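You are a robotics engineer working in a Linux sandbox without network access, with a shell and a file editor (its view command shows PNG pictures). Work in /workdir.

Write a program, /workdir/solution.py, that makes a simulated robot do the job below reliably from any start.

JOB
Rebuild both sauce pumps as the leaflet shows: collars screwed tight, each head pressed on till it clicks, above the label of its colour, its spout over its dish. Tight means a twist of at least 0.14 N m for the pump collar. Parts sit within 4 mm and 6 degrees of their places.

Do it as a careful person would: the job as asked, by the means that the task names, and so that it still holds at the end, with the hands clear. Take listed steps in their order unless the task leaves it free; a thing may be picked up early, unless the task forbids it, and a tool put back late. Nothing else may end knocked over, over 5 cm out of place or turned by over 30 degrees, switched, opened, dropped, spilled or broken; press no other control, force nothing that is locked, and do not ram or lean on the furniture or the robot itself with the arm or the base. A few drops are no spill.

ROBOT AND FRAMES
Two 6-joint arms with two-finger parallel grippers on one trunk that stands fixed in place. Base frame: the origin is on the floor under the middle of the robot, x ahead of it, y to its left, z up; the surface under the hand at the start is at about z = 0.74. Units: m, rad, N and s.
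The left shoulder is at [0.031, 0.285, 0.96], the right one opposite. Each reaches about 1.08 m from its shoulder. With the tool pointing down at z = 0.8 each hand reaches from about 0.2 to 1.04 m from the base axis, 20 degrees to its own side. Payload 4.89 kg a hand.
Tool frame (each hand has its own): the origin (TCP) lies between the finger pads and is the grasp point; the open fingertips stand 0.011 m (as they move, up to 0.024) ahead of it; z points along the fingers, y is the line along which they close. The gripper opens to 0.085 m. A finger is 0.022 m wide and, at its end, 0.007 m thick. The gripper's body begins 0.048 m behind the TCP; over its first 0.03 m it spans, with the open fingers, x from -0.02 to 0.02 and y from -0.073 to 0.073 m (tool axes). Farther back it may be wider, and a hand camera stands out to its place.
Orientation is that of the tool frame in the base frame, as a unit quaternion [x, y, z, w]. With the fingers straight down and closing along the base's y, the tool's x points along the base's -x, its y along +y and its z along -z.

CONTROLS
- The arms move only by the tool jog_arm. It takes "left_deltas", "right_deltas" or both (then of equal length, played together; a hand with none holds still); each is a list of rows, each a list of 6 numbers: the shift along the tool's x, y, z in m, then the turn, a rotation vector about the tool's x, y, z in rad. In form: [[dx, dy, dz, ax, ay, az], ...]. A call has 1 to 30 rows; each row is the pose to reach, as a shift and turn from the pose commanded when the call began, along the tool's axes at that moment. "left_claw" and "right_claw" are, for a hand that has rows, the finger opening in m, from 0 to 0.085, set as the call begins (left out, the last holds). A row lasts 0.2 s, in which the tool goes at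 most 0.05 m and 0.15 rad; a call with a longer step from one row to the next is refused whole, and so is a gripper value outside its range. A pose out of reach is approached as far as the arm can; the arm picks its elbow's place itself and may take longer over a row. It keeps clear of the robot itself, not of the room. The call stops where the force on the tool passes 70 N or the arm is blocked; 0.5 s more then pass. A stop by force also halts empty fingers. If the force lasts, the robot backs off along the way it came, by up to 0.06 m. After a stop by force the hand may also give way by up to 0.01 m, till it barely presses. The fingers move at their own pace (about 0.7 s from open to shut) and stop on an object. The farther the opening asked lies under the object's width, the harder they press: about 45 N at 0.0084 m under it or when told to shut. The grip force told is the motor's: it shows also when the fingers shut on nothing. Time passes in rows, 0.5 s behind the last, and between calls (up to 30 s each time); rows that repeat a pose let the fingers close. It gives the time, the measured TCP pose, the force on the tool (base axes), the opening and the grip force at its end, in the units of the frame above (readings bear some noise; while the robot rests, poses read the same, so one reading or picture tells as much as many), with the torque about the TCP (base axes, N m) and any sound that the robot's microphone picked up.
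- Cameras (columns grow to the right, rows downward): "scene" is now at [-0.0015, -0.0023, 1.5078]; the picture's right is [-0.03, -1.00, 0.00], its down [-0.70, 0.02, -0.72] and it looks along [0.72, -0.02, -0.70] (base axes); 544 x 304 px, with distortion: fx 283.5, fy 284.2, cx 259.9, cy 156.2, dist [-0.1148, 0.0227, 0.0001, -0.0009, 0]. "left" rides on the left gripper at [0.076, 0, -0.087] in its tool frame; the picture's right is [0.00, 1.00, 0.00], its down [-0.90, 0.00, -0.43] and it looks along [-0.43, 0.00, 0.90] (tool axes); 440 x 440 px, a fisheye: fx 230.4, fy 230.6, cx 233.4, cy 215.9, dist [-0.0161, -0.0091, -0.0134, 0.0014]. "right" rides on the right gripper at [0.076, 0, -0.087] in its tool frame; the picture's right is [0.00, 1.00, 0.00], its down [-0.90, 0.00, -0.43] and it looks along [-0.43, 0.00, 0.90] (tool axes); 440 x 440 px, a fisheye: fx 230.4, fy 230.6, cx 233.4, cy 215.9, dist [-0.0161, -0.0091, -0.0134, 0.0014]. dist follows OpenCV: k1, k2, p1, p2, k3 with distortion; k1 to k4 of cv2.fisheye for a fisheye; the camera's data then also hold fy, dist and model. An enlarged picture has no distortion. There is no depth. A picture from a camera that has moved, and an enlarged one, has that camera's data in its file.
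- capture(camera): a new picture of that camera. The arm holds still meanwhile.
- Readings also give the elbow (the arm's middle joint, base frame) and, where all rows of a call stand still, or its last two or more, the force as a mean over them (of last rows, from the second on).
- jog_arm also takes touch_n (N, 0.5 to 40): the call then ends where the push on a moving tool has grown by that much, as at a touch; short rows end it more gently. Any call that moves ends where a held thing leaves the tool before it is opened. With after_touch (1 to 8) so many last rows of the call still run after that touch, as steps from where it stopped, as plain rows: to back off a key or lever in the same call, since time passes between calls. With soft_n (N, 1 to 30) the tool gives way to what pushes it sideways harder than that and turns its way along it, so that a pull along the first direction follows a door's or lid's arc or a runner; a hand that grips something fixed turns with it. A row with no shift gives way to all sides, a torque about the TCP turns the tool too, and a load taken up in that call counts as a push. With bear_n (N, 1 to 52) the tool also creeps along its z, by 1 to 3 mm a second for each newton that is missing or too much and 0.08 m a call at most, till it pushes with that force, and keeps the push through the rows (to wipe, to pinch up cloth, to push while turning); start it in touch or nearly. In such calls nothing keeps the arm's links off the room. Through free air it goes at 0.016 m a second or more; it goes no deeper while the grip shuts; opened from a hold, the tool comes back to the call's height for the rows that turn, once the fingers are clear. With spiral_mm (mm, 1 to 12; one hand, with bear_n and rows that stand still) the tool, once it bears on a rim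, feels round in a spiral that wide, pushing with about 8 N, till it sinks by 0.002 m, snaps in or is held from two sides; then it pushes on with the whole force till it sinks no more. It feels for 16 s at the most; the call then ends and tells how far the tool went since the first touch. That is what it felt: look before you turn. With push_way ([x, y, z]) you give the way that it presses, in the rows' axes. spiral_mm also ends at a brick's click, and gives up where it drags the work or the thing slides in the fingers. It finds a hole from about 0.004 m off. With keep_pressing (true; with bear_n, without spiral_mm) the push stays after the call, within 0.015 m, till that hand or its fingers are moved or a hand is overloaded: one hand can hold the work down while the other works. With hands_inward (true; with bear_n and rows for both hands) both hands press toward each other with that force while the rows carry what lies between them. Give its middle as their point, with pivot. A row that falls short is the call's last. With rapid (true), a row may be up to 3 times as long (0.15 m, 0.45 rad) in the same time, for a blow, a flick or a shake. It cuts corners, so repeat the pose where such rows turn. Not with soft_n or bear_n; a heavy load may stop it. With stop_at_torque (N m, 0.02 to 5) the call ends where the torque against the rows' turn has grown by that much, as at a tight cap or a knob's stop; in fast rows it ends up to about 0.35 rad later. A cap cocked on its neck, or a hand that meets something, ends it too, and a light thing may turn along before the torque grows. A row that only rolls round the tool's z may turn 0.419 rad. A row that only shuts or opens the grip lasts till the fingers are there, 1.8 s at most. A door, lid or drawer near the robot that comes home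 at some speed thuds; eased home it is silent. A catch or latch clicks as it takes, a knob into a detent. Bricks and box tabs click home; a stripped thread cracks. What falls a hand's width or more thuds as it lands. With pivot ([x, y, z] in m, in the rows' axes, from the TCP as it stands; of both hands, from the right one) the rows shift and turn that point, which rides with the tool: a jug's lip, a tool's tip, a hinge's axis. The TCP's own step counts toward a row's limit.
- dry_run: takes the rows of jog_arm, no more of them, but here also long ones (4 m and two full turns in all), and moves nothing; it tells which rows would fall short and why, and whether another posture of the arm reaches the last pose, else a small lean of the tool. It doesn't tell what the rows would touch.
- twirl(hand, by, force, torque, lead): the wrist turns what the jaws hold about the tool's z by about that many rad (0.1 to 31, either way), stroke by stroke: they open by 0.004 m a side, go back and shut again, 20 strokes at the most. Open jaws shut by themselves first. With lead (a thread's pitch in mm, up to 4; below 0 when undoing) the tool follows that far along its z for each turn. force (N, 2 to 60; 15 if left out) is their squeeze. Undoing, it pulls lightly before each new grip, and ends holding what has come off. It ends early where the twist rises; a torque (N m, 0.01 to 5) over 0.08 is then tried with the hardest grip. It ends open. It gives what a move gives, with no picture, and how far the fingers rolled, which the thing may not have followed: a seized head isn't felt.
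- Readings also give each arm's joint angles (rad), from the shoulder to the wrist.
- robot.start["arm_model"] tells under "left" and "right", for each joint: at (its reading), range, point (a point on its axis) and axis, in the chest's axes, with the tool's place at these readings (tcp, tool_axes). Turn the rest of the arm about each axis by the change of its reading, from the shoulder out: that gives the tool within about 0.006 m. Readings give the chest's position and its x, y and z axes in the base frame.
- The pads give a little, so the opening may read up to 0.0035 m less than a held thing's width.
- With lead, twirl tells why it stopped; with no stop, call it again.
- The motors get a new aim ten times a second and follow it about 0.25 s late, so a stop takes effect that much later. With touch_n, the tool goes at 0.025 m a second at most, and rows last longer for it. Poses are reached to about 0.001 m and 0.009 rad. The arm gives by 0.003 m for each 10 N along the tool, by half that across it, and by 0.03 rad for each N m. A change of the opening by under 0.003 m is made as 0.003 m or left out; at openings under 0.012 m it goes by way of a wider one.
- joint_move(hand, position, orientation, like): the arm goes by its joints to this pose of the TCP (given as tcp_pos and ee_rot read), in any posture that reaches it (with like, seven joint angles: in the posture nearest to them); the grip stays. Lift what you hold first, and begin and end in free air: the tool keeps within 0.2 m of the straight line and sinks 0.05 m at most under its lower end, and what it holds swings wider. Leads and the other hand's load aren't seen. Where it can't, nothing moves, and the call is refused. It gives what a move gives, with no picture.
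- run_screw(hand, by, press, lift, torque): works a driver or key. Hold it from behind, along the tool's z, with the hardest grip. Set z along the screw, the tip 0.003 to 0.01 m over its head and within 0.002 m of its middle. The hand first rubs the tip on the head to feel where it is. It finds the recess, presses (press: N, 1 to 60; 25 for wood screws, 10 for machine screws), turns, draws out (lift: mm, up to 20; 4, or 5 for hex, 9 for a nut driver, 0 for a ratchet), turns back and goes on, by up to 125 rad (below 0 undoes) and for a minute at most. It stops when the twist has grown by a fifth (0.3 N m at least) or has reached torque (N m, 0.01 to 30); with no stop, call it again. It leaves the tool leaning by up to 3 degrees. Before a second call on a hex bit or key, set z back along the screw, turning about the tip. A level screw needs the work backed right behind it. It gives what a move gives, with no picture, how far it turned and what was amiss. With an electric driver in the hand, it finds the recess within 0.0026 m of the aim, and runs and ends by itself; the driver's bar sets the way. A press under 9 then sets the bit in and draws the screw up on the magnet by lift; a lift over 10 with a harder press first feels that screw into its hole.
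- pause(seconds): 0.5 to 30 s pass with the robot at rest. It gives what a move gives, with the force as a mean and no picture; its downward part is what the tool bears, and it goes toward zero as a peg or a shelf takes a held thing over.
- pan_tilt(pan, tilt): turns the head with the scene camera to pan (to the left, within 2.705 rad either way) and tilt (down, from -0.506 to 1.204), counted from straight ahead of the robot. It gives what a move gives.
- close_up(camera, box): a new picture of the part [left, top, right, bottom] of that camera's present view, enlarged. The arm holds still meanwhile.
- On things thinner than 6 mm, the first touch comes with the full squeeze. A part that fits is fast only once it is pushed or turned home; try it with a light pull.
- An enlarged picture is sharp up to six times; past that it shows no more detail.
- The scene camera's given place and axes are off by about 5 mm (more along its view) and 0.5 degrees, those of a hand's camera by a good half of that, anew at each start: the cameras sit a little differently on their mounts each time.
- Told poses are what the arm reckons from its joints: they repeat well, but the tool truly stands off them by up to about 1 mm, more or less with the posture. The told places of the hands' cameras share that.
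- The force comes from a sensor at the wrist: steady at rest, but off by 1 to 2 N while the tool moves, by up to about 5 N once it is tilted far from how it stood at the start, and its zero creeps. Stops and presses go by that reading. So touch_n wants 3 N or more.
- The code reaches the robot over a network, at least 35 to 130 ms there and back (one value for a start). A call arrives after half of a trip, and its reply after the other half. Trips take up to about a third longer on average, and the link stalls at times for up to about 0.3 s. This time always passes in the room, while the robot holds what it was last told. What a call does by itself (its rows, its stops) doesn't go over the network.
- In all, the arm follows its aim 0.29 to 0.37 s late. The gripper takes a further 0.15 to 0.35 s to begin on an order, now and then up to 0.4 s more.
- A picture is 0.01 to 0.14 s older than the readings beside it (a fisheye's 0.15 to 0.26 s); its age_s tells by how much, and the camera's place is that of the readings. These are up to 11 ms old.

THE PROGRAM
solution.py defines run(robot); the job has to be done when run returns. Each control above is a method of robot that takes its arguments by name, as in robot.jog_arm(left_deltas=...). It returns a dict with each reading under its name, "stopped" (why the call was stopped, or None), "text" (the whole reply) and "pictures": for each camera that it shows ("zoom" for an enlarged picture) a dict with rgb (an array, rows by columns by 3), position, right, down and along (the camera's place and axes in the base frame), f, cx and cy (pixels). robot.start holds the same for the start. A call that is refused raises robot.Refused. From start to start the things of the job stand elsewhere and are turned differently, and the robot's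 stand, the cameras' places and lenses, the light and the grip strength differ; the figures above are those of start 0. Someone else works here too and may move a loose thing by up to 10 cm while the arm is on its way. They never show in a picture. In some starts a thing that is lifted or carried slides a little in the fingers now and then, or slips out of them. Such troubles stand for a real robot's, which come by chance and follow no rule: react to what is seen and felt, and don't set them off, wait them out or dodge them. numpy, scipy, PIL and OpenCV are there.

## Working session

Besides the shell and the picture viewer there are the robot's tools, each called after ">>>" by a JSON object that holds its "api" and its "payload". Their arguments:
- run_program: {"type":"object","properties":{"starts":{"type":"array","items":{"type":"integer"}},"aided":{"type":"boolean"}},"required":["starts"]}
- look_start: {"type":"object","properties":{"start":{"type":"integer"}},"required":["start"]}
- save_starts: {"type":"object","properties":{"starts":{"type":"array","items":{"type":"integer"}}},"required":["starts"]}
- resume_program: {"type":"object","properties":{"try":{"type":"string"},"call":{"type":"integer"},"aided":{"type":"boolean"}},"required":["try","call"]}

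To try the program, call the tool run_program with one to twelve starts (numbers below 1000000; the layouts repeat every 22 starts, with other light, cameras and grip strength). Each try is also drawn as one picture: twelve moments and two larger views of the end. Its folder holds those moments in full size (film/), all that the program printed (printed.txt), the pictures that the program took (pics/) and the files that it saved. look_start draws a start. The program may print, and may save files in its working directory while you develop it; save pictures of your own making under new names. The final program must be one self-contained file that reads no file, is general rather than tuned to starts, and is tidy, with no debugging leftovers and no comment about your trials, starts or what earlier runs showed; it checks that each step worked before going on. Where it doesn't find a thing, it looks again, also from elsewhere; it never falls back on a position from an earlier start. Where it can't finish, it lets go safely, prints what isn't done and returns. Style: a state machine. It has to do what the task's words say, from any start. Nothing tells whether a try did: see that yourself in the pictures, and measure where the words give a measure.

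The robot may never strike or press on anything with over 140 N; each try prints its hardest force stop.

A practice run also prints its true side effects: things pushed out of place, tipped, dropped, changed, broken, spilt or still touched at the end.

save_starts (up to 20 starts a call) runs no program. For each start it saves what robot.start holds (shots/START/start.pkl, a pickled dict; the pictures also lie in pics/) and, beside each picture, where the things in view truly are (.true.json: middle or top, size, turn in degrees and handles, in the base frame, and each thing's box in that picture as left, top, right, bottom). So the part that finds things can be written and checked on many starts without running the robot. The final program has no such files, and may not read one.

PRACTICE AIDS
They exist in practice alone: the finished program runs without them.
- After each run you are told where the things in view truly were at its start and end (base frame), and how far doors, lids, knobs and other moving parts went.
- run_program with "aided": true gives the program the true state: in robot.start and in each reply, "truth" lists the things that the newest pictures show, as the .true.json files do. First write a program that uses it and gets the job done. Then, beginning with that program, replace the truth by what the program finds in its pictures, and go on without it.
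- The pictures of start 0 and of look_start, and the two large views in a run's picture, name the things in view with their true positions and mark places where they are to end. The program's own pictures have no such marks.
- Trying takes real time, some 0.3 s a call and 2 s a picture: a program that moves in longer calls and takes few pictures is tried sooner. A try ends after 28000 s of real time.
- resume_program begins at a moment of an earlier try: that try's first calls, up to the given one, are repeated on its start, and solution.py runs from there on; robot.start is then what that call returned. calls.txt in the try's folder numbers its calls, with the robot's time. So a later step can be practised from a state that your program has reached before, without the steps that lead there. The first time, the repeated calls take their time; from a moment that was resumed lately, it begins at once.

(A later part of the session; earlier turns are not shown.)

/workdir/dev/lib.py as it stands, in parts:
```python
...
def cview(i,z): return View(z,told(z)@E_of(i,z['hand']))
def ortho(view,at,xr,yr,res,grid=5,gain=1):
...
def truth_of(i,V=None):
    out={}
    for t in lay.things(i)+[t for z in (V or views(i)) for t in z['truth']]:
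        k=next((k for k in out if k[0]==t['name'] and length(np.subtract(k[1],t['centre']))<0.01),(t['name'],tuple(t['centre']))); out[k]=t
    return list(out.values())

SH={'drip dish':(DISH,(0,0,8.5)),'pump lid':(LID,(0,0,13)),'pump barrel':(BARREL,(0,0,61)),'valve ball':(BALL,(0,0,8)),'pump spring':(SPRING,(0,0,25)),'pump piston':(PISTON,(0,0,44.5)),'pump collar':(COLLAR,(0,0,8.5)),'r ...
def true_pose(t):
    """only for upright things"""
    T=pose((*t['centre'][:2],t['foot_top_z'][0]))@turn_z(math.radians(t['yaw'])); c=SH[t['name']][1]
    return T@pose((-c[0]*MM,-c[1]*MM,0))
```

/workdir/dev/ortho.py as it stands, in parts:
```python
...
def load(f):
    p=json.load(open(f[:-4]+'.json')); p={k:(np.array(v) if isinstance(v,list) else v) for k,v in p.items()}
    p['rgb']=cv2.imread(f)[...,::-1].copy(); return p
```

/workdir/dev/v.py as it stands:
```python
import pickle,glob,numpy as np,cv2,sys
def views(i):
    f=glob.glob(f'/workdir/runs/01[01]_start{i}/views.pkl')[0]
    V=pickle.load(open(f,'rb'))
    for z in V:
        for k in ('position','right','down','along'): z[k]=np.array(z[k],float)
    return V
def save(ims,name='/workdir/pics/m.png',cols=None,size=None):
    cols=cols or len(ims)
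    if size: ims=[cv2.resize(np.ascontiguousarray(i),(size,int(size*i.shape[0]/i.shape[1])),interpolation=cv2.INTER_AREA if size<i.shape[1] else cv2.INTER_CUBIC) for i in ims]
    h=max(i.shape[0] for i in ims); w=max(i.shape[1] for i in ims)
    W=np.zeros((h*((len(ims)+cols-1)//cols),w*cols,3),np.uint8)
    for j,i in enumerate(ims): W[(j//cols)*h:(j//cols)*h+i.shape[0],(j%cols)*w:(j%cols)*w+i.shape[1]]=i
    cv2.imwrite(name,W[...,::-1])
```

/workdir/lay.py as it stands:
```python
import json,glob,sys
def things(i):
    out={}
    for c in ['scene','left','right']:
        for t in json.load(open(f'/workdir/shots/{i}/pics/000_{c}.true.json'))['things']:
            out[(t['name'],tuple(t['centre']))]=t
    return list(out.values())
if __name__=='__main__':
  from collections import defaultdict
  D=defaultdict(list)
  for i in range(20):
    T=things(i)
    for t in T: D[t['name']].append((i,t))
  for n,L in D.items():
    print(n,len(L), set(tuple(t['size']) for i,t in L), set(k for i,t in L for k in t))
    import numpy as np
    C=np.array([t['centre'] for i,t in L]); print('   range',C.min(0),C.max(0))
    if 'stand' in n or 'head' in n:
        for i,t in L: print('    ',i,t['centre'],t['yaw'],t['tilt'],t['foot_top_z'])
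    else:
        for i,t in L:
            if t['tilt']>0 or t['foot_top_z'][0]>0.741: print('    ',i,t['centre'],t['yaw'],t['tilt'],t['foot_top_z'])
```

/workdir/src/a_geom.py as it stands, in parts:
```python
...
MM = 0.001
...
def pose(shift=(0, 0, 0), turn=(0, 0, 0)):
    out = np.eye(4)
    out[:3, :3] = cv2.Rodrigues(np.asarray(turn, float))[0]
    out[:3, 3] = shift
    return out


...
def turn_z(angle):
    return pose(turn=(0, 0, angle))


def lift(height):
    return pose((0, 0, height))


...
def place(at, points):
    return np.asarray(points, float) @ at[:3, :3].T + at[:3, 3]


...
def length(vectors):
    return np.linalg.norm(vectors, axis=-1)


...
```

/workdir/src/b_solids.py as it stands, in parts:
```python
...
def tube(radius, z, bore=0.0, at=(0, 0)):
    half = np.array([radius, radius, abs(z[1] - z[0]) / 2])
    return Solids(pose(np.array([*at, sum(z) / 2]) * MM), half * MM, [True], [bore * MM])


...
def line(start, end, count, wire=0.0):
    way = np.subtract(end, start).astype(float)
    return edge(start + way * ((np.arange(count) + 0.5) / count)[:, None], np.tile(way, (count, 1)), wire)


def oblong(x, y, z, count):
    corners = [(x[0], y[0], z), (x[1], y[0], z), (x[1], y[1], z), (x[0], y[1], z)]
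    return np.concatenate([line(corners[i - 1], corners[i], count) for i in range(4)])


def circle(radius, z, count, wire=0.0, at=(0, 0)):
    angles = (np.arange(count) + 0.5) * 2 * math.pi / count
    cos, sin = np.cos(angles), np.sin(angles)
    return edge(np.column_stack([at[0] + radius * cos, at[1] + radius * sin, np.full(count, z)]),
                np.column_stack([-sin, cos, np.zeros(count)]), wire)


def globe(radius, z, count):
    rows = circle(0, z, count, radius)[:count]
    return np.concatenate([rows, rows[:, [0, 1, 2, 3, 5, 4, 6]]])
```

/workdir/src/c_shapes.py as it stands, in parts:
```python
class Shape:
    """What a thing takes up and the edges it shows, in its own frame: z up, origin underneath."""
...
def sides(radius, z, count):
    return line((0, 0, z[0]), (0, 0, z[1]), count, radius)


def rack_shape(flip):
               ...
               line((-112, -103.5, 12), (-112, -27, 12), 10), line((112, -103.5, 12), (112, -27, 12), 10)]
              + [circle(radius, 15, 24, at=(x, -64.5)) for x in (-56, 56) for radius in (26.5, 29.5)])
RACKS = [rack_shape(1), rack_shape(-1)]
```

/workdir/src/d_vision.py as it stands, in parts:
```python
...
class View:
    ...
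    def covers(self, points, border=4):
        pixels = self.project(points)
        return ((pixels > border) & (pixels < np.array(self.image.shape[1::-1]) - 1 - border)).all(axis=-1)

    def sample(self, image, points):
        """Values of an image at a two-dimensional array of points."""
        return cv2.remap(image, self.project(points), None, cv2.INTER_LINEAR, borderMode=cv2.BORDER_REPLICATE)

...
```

View /workdir/pics/m.png

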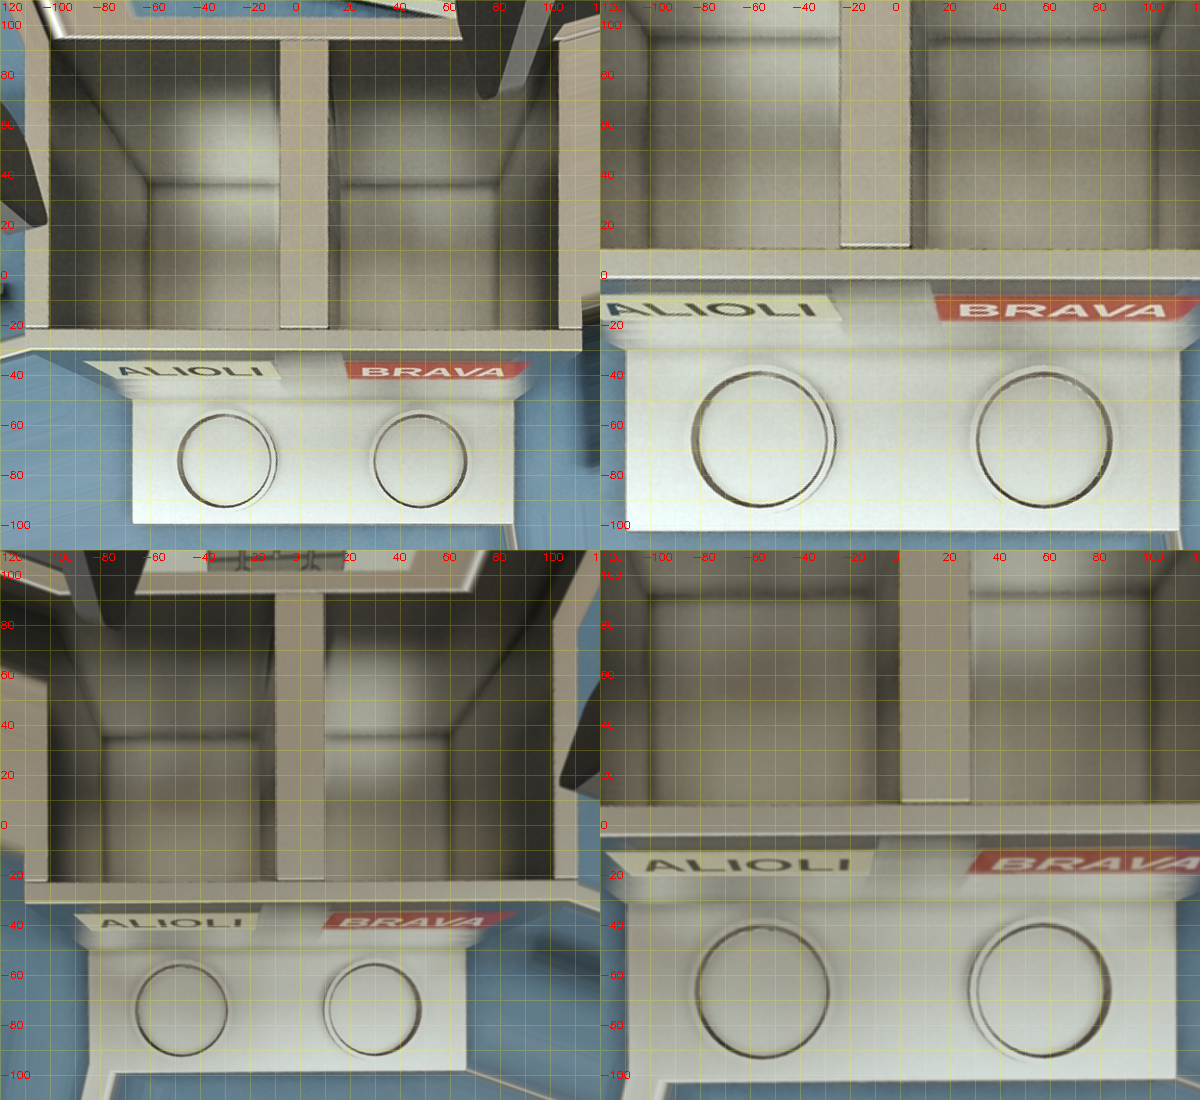

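```bash
cd /workdir && python - <<'E'
s=open('src/c_shapes.py').read()
a=s.index('DISH = '); 
s=s[:a]+'''DISH = Shape([tube(26.2, (13, 16.2), 23.7), tube(24.5, (2, 13), 23.2), tube(23.7, (0, 2))],
             [circle(26.2, 16.2, 48), circle(23.7, 16.2, 48), circle(21.7, 2, 24)])
LID = Shape([box((-52, 52), (-64, 64), (7, 10.8), 16), box((-44, 44), (-54, 54), (0, 7), 20),
             box((-20, 20), (19, 24), (11, 26)), box((-20, 20), (-24, -19), (11, 26))],
            [oblong((-52, 52), (-64, 64), 10.8, 24), circle(16, 10.8, 32),
             line((-20, 24, 26), (20, 24, 26), 8), line((-20, -24, 26), (20, -24, 26), 8)])
BARREL = Shape([tube(15, (6, 122), 12), tube(11, (0, 6)), box((-18, 18), (-18, 18), (88, 94.5), 12)],
               [circle(15, 122, 32), circle(12, 122, 32), oblong((-18, 18), (-18, 18), 94.5, 10),
                sides(15.2, (10, 85), 14), circle(15.2, 9, 24)])
BALL = Shape([tube(7.5, (4, 12)), tube(4.5, (0, 16))], [globe(8, 8, 20)])
SPRING = Shape([tube(11.2, (0, 49.5), 9.7)],
               [circle(11.1, 49, 32), circle(9.7, 49.5, 32), circle(11.1, 0.8, 32), sides(11.05, (3, 47), 16)])
PISTON = Shape([tube(11.3, (2, 18.7)), tube(9.5, (0, 2)), tube(6, (18.7, 87.3)), tube(4.7, (87.3, 89.3))],
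               [circle(4.8, 89.3, 20), circle(5.95, 87.3, 16), circle(11.4, 18.7, 28), circle(11.4, 11, 28), circle(11.5, 6.8, 28),
                sides(6, (22, 85), 12), sides(11.25, (3, 18), 6)])
COLLAR = Shape([tube(20.7, (0, 17.3), 6.6)], [circle(20.85, 17.4, 90), circle(6.6, 17.4, 28), circle(20.75, 0, 45)])
HEAD = Shape([tube(19.8, (30, 43.5)), tube(17.3, (43.5, 46)), tube(11, (0, 30)),
              bar((0, -11, 21.5), (0, -98, 21.5), 4), bar((0, -98, 21.5), (0, -100, 6), 4)],
             [circle(17.35, 43.5, 40, 2.5), circle(20, 31.3, 40), sides(20, (32, 43), 4), sides(11, (1, 24), 6), circle(11, 0, 16),
              line((0, -14, 21.5), (0, -92, 21.5), 20, 3.95)])
STAND = Shape([box((-112, 112), (-31, -22), (0, 105)), box((-112, 112), (94, 103), (0, 105)),
               box((-112, -102), (-22, 94), (0, 105)), box((102, 112), (-22, 94), (0, 105)),
               box((-10, 10), (-22, 94), (0, 105)), box((-112, 112), (-103, 94), (0, 12)),
               tube(29.5, (12, 15), 26, (-56, -66.5)), tube(29.5, (12, 15), 26, (56, -66.5))],
              [oblong((-112, 112), (-31, 103), 104.7, 20), oblong((-102, -10), (-22, 94), 104.7, 12),
               oblong((10, 102), (-22, 94), 104.7, 12), line((-112, -103, 11.5), (112, -103, 11.5), 20),
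               line((-112, -103, 11.5), (-112, -31, 11.5), 10), line((112, -103, 11.5), (112, -31, 11.5), 10)]
              + [circle(radius, 15, 24, at=(x, -66.5)) for x in (-56, 56) for radius in (26, 29.5)])
RACKS = [rack_shape(1), rack_shape(-1)]
'''
open('src/c_shapes.py','w').write(s)
E
cd dev; python dims.py | grep -v "^ lid\|^ball\|^head"
```

```text
ring 35 mean x,y,yaw,score,away [ 0.21  0.1  -0.    0.67  0.06] sd [0.53 0.69 0.   0.03 0.67] max [1.14 1.8  0.  ] minscore 0.58
dish 40 mean x,y,yaw,score,away [ 0.06 -0.02  0.    0.82  0.5 ] sd [0.58 0.78 0.   0.03 0.61] max [1.61 2.52 0.  ] minscore 0.73
rrel 40 mean x,y,yaw,score,away [-0.18 -0.12  0.19  0.63 -1.14] sd [1.02 0.83 3.58 0.04 0.51] max [2.05 1.61 8.97] minscore 0.52
ston 38 mean x,y,yaw,score,away [ 0.05 -0.05  0.    0.77 -0.15] sd [0.58 0.61 0.   0.02 0.56] max [1.26 1.75 0.  ] minscore 0.72
llar 40 mean x,y,yaw,score,away [0.16 0.13 0.   0.64 0.  ] sd [0.51 0.41 0.   0.03 0.37] max [1.49 1.25 0.  ] minscore 0.53
tand 20 mean x,y,yaw,score,away [ 0.    0.44 -2.53  0.66  0.38] sd [0.45 0.63 4.16 0.04 0.43] max [1.24 1.63 8.71] minscore 0.58
dish 0 out 0.05 up -0.07 mad 0.04 found 1.00 1920
dish 1 out 0.07 up -0.07 mad 0.04 found 1.00 1920
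dish 2 out 0.11 up 0.29 mad 0.04 found 0.98 738
llar 0 out 0.14 up 0.04 mad 0.24 found 0.95 3600
llar 1 out 0.08 up 0.08 mad 0.06 found 0.96 1120
llar 2 out 0.24 up 0.67 mad 0.22 found 0.88 881
ring 0 out -0.09 up -0.20 mad 0.25 found 0.79 1120
ring 1 out -0.02 up 0.01 mad 0.16 found 0.78 1120
ring 2 out -0.07 up 0.49 mad 0.18 found 0.79 602
ring 3 out -0.01 up 0.00 mad 0.13 found 0.89 1120
rrel 0 out -0.02 up 0.10 mad 0.20 found 0.76 1280
rrel 1 out -0.01 up -0.13 mad 0.16 found 0.73 1280
rrel 2 out -0.06 up 0.28 mad 0.23 found 0.67 1108
rrel 3 out 0.14 up 0.00 mad 0.08 found 1.00 732
rrel 4 out 0.05 up 0.94 mad 0.17 found 0.87 511
ston 0 out 0.02 up 0.13 mad 0.03 found 0.97 760
ston 1 out -0.01 up -0.08 mad 0.07 found 0.96 604
ston 2 out 0.04 up -0.04 mad 0.06 found 0.94 868
ston 3 out -0.05 up 0.05 mad 0.08 found 0.95 600
ston 4 out 0.23 up 0.24 mad 0.12 found 0.84 603
ston 5 out -0.04 up 0.00 mad 0.06 found 0.94 912
ston 6 out -0.02 up 0.00 mad 0.11 found 0.94 456
tand 0 (-1, 0) out -0.06 up -0.18 mad 0.24 found 0.66 979
tand 0 (0, -1) out -0.22 up -0.26 mad 0.27 found 0.67 1335
tand 0 (0, 1) out -0.07 up 0.11 mad 0.30 found 0.58 1016
tand 0 (1, 0) out -0.10 up 0.08 mad 0.27 found 0.62 920
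tand 1 (-1, 0) out 0.21 up -0.40 mad 0.26 found 0.66 644
tand 1 (0, -1) out 0.10 up -0.19 mad 0.29 found 0.63 813
tand 1 (0, 1) out 0.24 up -0.13 mad 0.32 found 0.60 669
tand 1 (1, 0) out 0.15 up -0.38 mad 0.25 found 0.70 705
tand 2 (-1, 0) out 0.17 up -0.39 mad 0.23 found 0.70 717
tand 2 (0, -1) out 0.17 up -0.08 mad 0.28 found 0.65 814
tand 2 (0, 1) out 0.17 up 0.05 mad 0.35 found 0.55 648
tand 2 (1, 0) out 0.23 up -0.31 mad 0.28 found 0.66 646
tand 3 out 0.27 up -0.16 mad 0.31 found 0.61 1338
tand 4 out 0.32 up -0.34 mad 0.36 found 0.55 544
tand 5 out -0.32 up -0.18 mad 0.33 found 0.56 533
tand 6 out -0.01 up -0.28 mad 0.53 found 0.37 1415
tand 7 out -0.07 up 0.43 mad 0.55 found 0.34 1419
tand 8 out 0.02 up -0.42 mad 0.48 found 0.41 1382
tand 9 out -0.05 up 0.44 mad 0.55 found 0.33 1374
```

```bash
cd /workdir/dev && cat > t2.py <<'E'
from lib import *
ims=[]
for i in (3,7,9):
  V=views(i)
  z=[z for z in V if z['name']=='close pump barrel'][0]; t=z['target']; v=cview(i,z); g=true_pose(t); d=g[:3,3]-v.eye
  ims.append(ortho(v,pose(g[:3,3])@turn_z(math.atan2(d[1],d[0])-math.pi/2)@lift(122*MM),(-30,30),(-45,20),0.14,grid=5)); print(np.degrees(math.atan2(length(d[:2]),-d[2]-.122)))
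Z=pickle.load(open('../runs/006_start1/ex3.pkl','rb'))
ims.append(cv2.resize([z for z in Z if z['name']=='pump barrel held'][0]['rgb'][190:400,120:330],None,fx=2.2,fy=2.2,interpolation=cv2.INTER_CUBIC))
save(ims)
E
python t2.py
```

```text
33.13386812284133
26.059588358007073
25.64590983974279
```

View /workdir/pics/m.png

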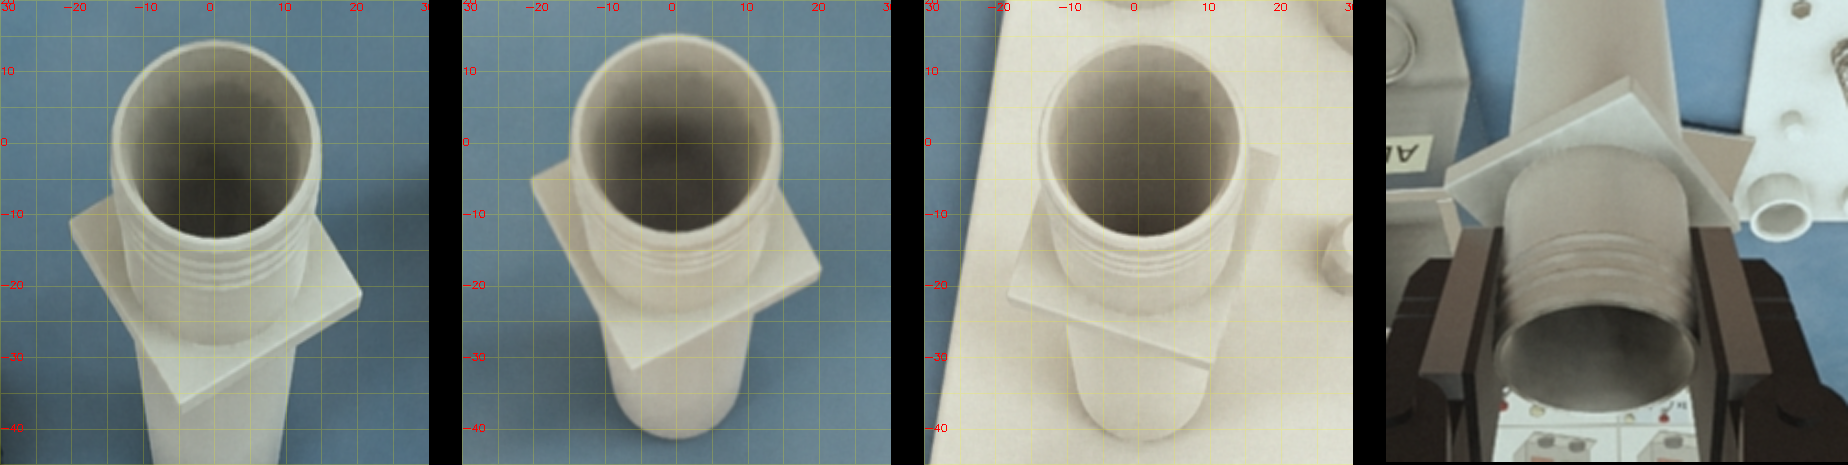

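```bash
cd /workdir && python - <<'E'
s=open('src/c_shapes.py').read()
s=s.replace('''BARREL = Shape([tube(15, (6, 122), 12), tube(11, (0, 6)), box((-18, 18), (-18, 18), (88, 94.5), 12)],
               [circle(15, 122, 32), circle(12, 122, 32), oblong((-18, 18), (-18, 18), 94.5, 10),
                sides(15.2, (10, 85), 14), circle(15.2, 9, 24)])''','''BARREL = Shape([tube(15, (8, 120), 12), tube(14.2, (120, 122), 13.3), tube(11, (0, 8)), box((-18, 18), (-18, 18), (88, 92), 12)],
               [circle(14.4, 122, 32), circle(13.3, 122, 32), oblong((-18, 18), (-18, 18), 92, 10),
                sides(15.2, (10, 85), 14), circle(15.2, 8, 24), sides(15.2, (95, 118), 4)])''')
s=s.replace("circle(20.85, 17.4, 90), circle(6.6, 17.4, 28), circle(20.75, 0, 45)","circle(20.95, 17.4, 90), circle(6.7, 17.4, 28), circle(20.95, 0.5, 45)")
s=s.replace("circle(26.2, 16.2, 48), circle(23.7, 16.2, 48), circle(21.7, 2, 24)","circle(26.3, 15.6, 48), circle(23.8, 15.6, 48), circle(21.85, 1.8, 24)").replace("tube(26.2, (13, 16.2), 23.7)","tube(26.2, (13, 15.6), 23.7)").replace("tube(23.7, (0, 2))","tube(23.7, (0, 1.8))")
s=s.replace("circle(11.5, 6.8, 28)","circle(11.7, 7, 28)")
s=s.replace("for radius in (26, 29.5)]","for radius in (26.5, 29.5)]").replace("circle(radius, 15, 24","circle(radius, 14.5, 24")
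open('src/c_shapes.py','w').write(s)
E
cd dev; python dims.py rrel dish stand | grep -v "tand [0-5]"
```

```text
dish 40 mean x,y,yaw,score,away [ 0.08 -0.01 -0.    0.84  0.67] sd [0.65 0.85 0.   0.02 0.6 ] max [1.77 2.64 0.  ] minscore 0.78
rrel 40 mean x,y,yaw,score,away [ 0.11  0.   -0.04  0.63  0.34] sd [0.57 0.56 3.12 0.05 0.54] max [1.42 1.32 7.42] minscore 0.52
dish 0 out 0.00 up 0.01 mad 0.04 found 1.00 1920
dish 1 out 0.02 up 0.00 mad 0.04 found 1.00 1920
dish 2 out 0.01 up -0.08 mad 0.03 found 0.99 724
rrel 0 out 0.03 up 0.02 mad 0.12 found 0.69 1280
rrel 1 out 0.06 up -0.04 mad 0.05 found 0.97 1280
rrel 2 out 0.07 up 0.46 mad 0.08 found 0.86 1108
rrel 3 out 0.38 up 0.00 mad 0.09 found 0.99 740
rrel 4 out 0.43 up -1.34 mad 0.13 found 0.93 513
rrel 5 out -0.10 up 0.00 mad 0.17 found 0.90 320
tand 7 out -0.05 up -0.08 mad 0.58 found 0.33 1413
tand 9 out -0.07 up -0.20 mad 0.58 found 0.31 1369
```

```bash
cd /workdir && python - <<'E'
s=open('src/c_shapes.py').read()
s=s.replace("circle(26.3, 15.6, 48), circle(23.8, 15.6, 48), circle(21.85, 1.8, 24)","circle(26.2, 17, 48), circle(23.7, 17, 48), circle(21.75, 3.1, 24)").replace("tube(26.2, (13, 15.6), 23.7)","tube(26.2, (13, 17), 23.7)").replace("tube(23.7, (0, 1.8))","tube(23.7, (0, 3))").replace("tube(24.5, (2, 13), 23.2)","tube(24.5, (3, 13), 23.2)")
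s=s.replace("oblong((-18, 18), (-18, 18), 92, 10)","oblong((-18, 18), (-18, 18), 92.7, 10)").replace("(88, 92), 12","(88, 92.7), 12").replace("sides(15.2, (10, 85), 14), circle(15.2, 8, 24)","sides(15.5, (10, 85), 14), circle(15.5, 7.2, 24)").replace("circle(14.4, 122, 32), circle(13.3, 122, 32)","circle(14.4, 122.3, 32), circle(13.35, 122.3, 32)")
open('src/c_shapes.py','w').write(s)
E
cd dev; cat > t4.py <<'E'
from lib import *
from collections import defaultdict
D=defaultdict(list)
PT={'drip dish':[(10,0,3),(0,10,3)],'pump collar':[(13,0,17),(0,-13,17)],'pump lid':[(35,35,11),(-35,-35,11)],'pump barrel':[(14,14,92),(0,0,50),(0,0,20)],'red pump head':[(0,10,46),(0,-10,46)],'cream pump head':[(0,10,46),(0,-10,46)],'valve ball':[(0,0,8)],'pump piston':[(0,0,89)],'pump spring':[(10.4,0,49)],'twin pump stand':[(0,30,105),(0,60,105)]}
tabs=[]
for i in range(20):
    V=views(i); T=[t for t in truth_of(i,V) if t['name'] in PT and t['tilt']<9]
    for z in V:
        if z['name']!='survey': continue
        v=cview(i,z); px=v.image[::6,::6].reshape(-1,3); w=px[:,0]-px[:,2]
        tab=np.median(px[w<np.percentile(w,5)+0.2],0); tabs.append(tab)
        F=np.array([[1/3,1/3,1/3],[1,0,-1],[-.5,1,-.5]]).T
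        D['table']+=list((px[w<np.percentile(w,5)+0.3][::200]-tab)@F)
        for t in T:
            P=place(true_pose(t),np.array(PT[t['name']])*MM)
            for k,(p,c) in enumerate(zip(P,v.sample(v.image,P[None])[0])):
                if v.covers(p): D[t['name']+(str(k) if 'barrel' in t['name'] else '')].append((c-tab)@F)
print(np.percentile(np.array(tabs)@F,[0,5,50,95,100],axis=0).T)
for n,a in D.items(): print('%-18s'%n,*np.percentile(a,[3,15,50,85,97],axis=0).T)
E
python t4.py
```

```text
[[ 4.75  4.84  4.99  5.12  5.24]
 [-0.42 -0.39 -0.31 -0.23 -0.17]
 [ 0.03  0.03  0.05  0.07  0.08]]
table              [-0.41 -0.11 -0.    0.05  0.09] [-0.05 -0.02  0.01  0.04  0.15] [-0.03 -0.01 -0.    0.01  0.02]
cream pump head    [0.36 0.41 0.45 0.5  0.54] [0.31 0.36 0.39 0.43 0.45] [-0.03 -0.01  0.    0.01  0.01]
twin pump stand    [0.1  0.16 0.25 0.29 0.32] [0.44 0.46 0.48 0.5  0.53] [-0.03 -0.03 -0.02 -0.02 -0.01]
pump barrel0       [-0.38 -0.08  0.35  0.42  0.47] [0.33 0.35 0.39 0.44 0.47] [-0.03 -0.03 -0.02 -0.01 -0.  ]
pump barrel1       [-1.15  0.15  0.26  0.37  0.42] [0.35 0.37 0.39 0.42 0.45] [-0.03 -0.03 -0.02 -0.02 -0.01]
pump barrel2       [-0.45  0.18  0.27  0.35  0.41] [0.34 0.36 0.38 0.41 0.43] [-0.03 -0.03 -0.02 -0.01 -0.01]
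valve ball         [-0.05  0.32  0.44  0.52  0.6 ] [0.29 0.31 0.36 0.4  0.44] [-0.05 -0.04 -0.03 -0.02 -0.02]
pump collar        [-0.71 -0.64 -0.5  -0.3  -0.19] [0.36 0.38 0.4  0.43 0.47] [-0.06 -0.05 -0.04 -0.03 -0.02]
drip dish          [-0.85 -0.68 -0.44 -0.29 -0.18] [0.35 0.36 0.38 0.4  0.42] [-0.05 -0.04 -0.03 -0.02 -0.02]
pump spring        [-0.14 -0.05  0.09  0.32  0.43] [0.18 0.28 0.35 0.44 0.48] [-0.05 -0.04 -0.03 -0.02 -0.01]
pump lid           [0.01 0.1  0.16 0.25 0.36] [0.42 0.45 0.48 0.52 0.6 ] [-0.04 -0.03 -0.02 -0.01 -0.01]
pump piston        [-0.06  0.05  0.19  0.27  0.52] [0.29 0.43 0.48 0.58 0.8 ] [-0.04 -0.03 -0.02 -0.01 -0.  ]
red pump head      [-0.35 -0.3  -0.23 -0.    0.05] [0.94 1.04 1.33 1.49 1.51] [-0.31 -0.3  -0.28 -0.25 -0.21]
```

```bash
cd /workdir && python - <<'E'
import sys; sys.path.insert(0,'dev')
from lib import *
for i in range(20):
    for t in truth_of(i):
        if t['name'] in SH and (t['tilt']>0 or t['foot_top_z'][0]>0.7405): print(i,t['name'][-10:],t['centre'],t['yaw'],t['tilt'],t['foot_top_z'],end=' | ')
    L=[t for t in truth_of(i) if t['name'] in SH]; print(len(L) if len(L)!=17 else '')
E
```

```text
0 ump barrel [0.826, 0.341, 0.809] 117.0 0 [0.748, 0.87] | 16
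1 pump lid [0.864, 0.089, 0.753] 79.0 1 [0.74, 0.767] | 1 ump spring [0.741, 0.199, 0.773] -4.0 0 [0.748, 0.798] | 16
2 ump spring [0.674, 0.312, 0.751] 149.0 90 [0.735, 0.767] | 16
3 pump lid [0.863, -0.283, 0.753] 99.0 1 [0.74, 0.767] | 3 valve ball [0.834, -0.393, 0.756] 58.0 0 [0.748, 0.764] | 3  pump head [0.674, 0.285, 0.765] 99.0 2 [0.74, 0.79] | 16
4 ump piston [0.748, 0.411, 0.792] -105.0 0 [0.748, 0.837] | 4 valve ball [0.89, -0.243, 0.756] -163.0 0 [0.748, 0.764] | 16
5 ump piston [0.82, 0.533, 0.749] -3.0 94 [0.73, 0.769] | 5 ump spring [0.842, -0.247, 0.773] -58.0 0 [0.748, 0.798] | 5  pump head [0.719, -0.251, 0.771] -100.0 0 [0.748, 0.794] | 
6  pump head [0.621, 0.399, 0.753] -85.0 75 [0.723, 0.784] | 16
7 ump spring [0.944, 0.333, 0.751] -116.0 90 [0.737, 0.766] | 7  pump head [0.754, 0.428, 0.765] -54.0 2 [0.74, 0.79] | 
8 ump piston [0.853, -0.308, 0.792] 139.0 0 [0.748, 0.837] | 8  pump head [0.756, 0.481, 0.765] 14.0 2 [0.74, 0.79] | 16
9 ump barrel [0.759, 0.519, 0.809] 81.0 0 [0.748, 0.87] | 9 ump piston [0.795, -0.197, 0.792] 95.0 0 [0.748, 0.837] | 9  pump head [0.681, -0.172, 0.771] -25.0 0 [0.748, 0.794] | 9 valve ball [0.824, -0.327, 0.748] 41.0 106 [0.736, 0.76] | 
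10 ump piston [0.804, 0.248, 0.749] -39.0 94 [0.732, 0.766] | 10  pump head [0.686, 0.405, 0.771] -167.0 0 [0.748, 0.794] | 16
11 ump spring [0.882, -0.544, 0.751] -172.0 90 [0.739, 0.764] | 11  pump head [0.746, 0.357, 0.766] 155.0 8 [0.734, 0.797] | 16
12 ump barrel [0.818, -0.44, 0.809] -74.0 0 [0.748, 0.87] | 12  pump head [0.743, 0.274, 0.765] 90.0 2 [0.74, 0.79] | 12 valve ball [0.887, -0.458, 0.756] -36.0 0 [0.748, 0.764] | 
13 ump spring [0.759, 0.466, 0.773] 108.0 0 [0.748, 0.798] | 13 ump spring [0.747, -0.216, 0.751] -8.0 90 [0.737, 0.765] | 16

15 ump barrel [0.804, -0.35, 0.809] -56.0 0 [0.748, 0.87] | 15 ump spring [0.648, -0.399, 0.751] 89.0 90 [0.737, 0.765] | 15  pump head [0.777, 0.303, 0.771] 34.0 0 [0.748, 0.794] | 
16 ump spring [0.771, 0.232, 0.773] 8.0 0 [0.748, 0.798] | 16 ump piston [0.827, 0.258, 0.792] 157.0 0 [0.748, 0.837] | 16
17 ump spring [0.829, 0.246, 0.773] -65.0 0 [0.748, 0.798] | 17 ump spring [0.819, -0.347, 0.773] -23.0 0 [0.748, 0.798] | 17  pump head [0.703, 0.35, 0.765] 23.0 3 [0.74, 0.791] | 16
18 ump spring [0.752, 0.406, 0.773] -2.0 0 [0.748, 0.798] | 16
19 pump lid [0.816, -0.239, 0.753] -93.0 1 [0.74, 0.767] | 
```

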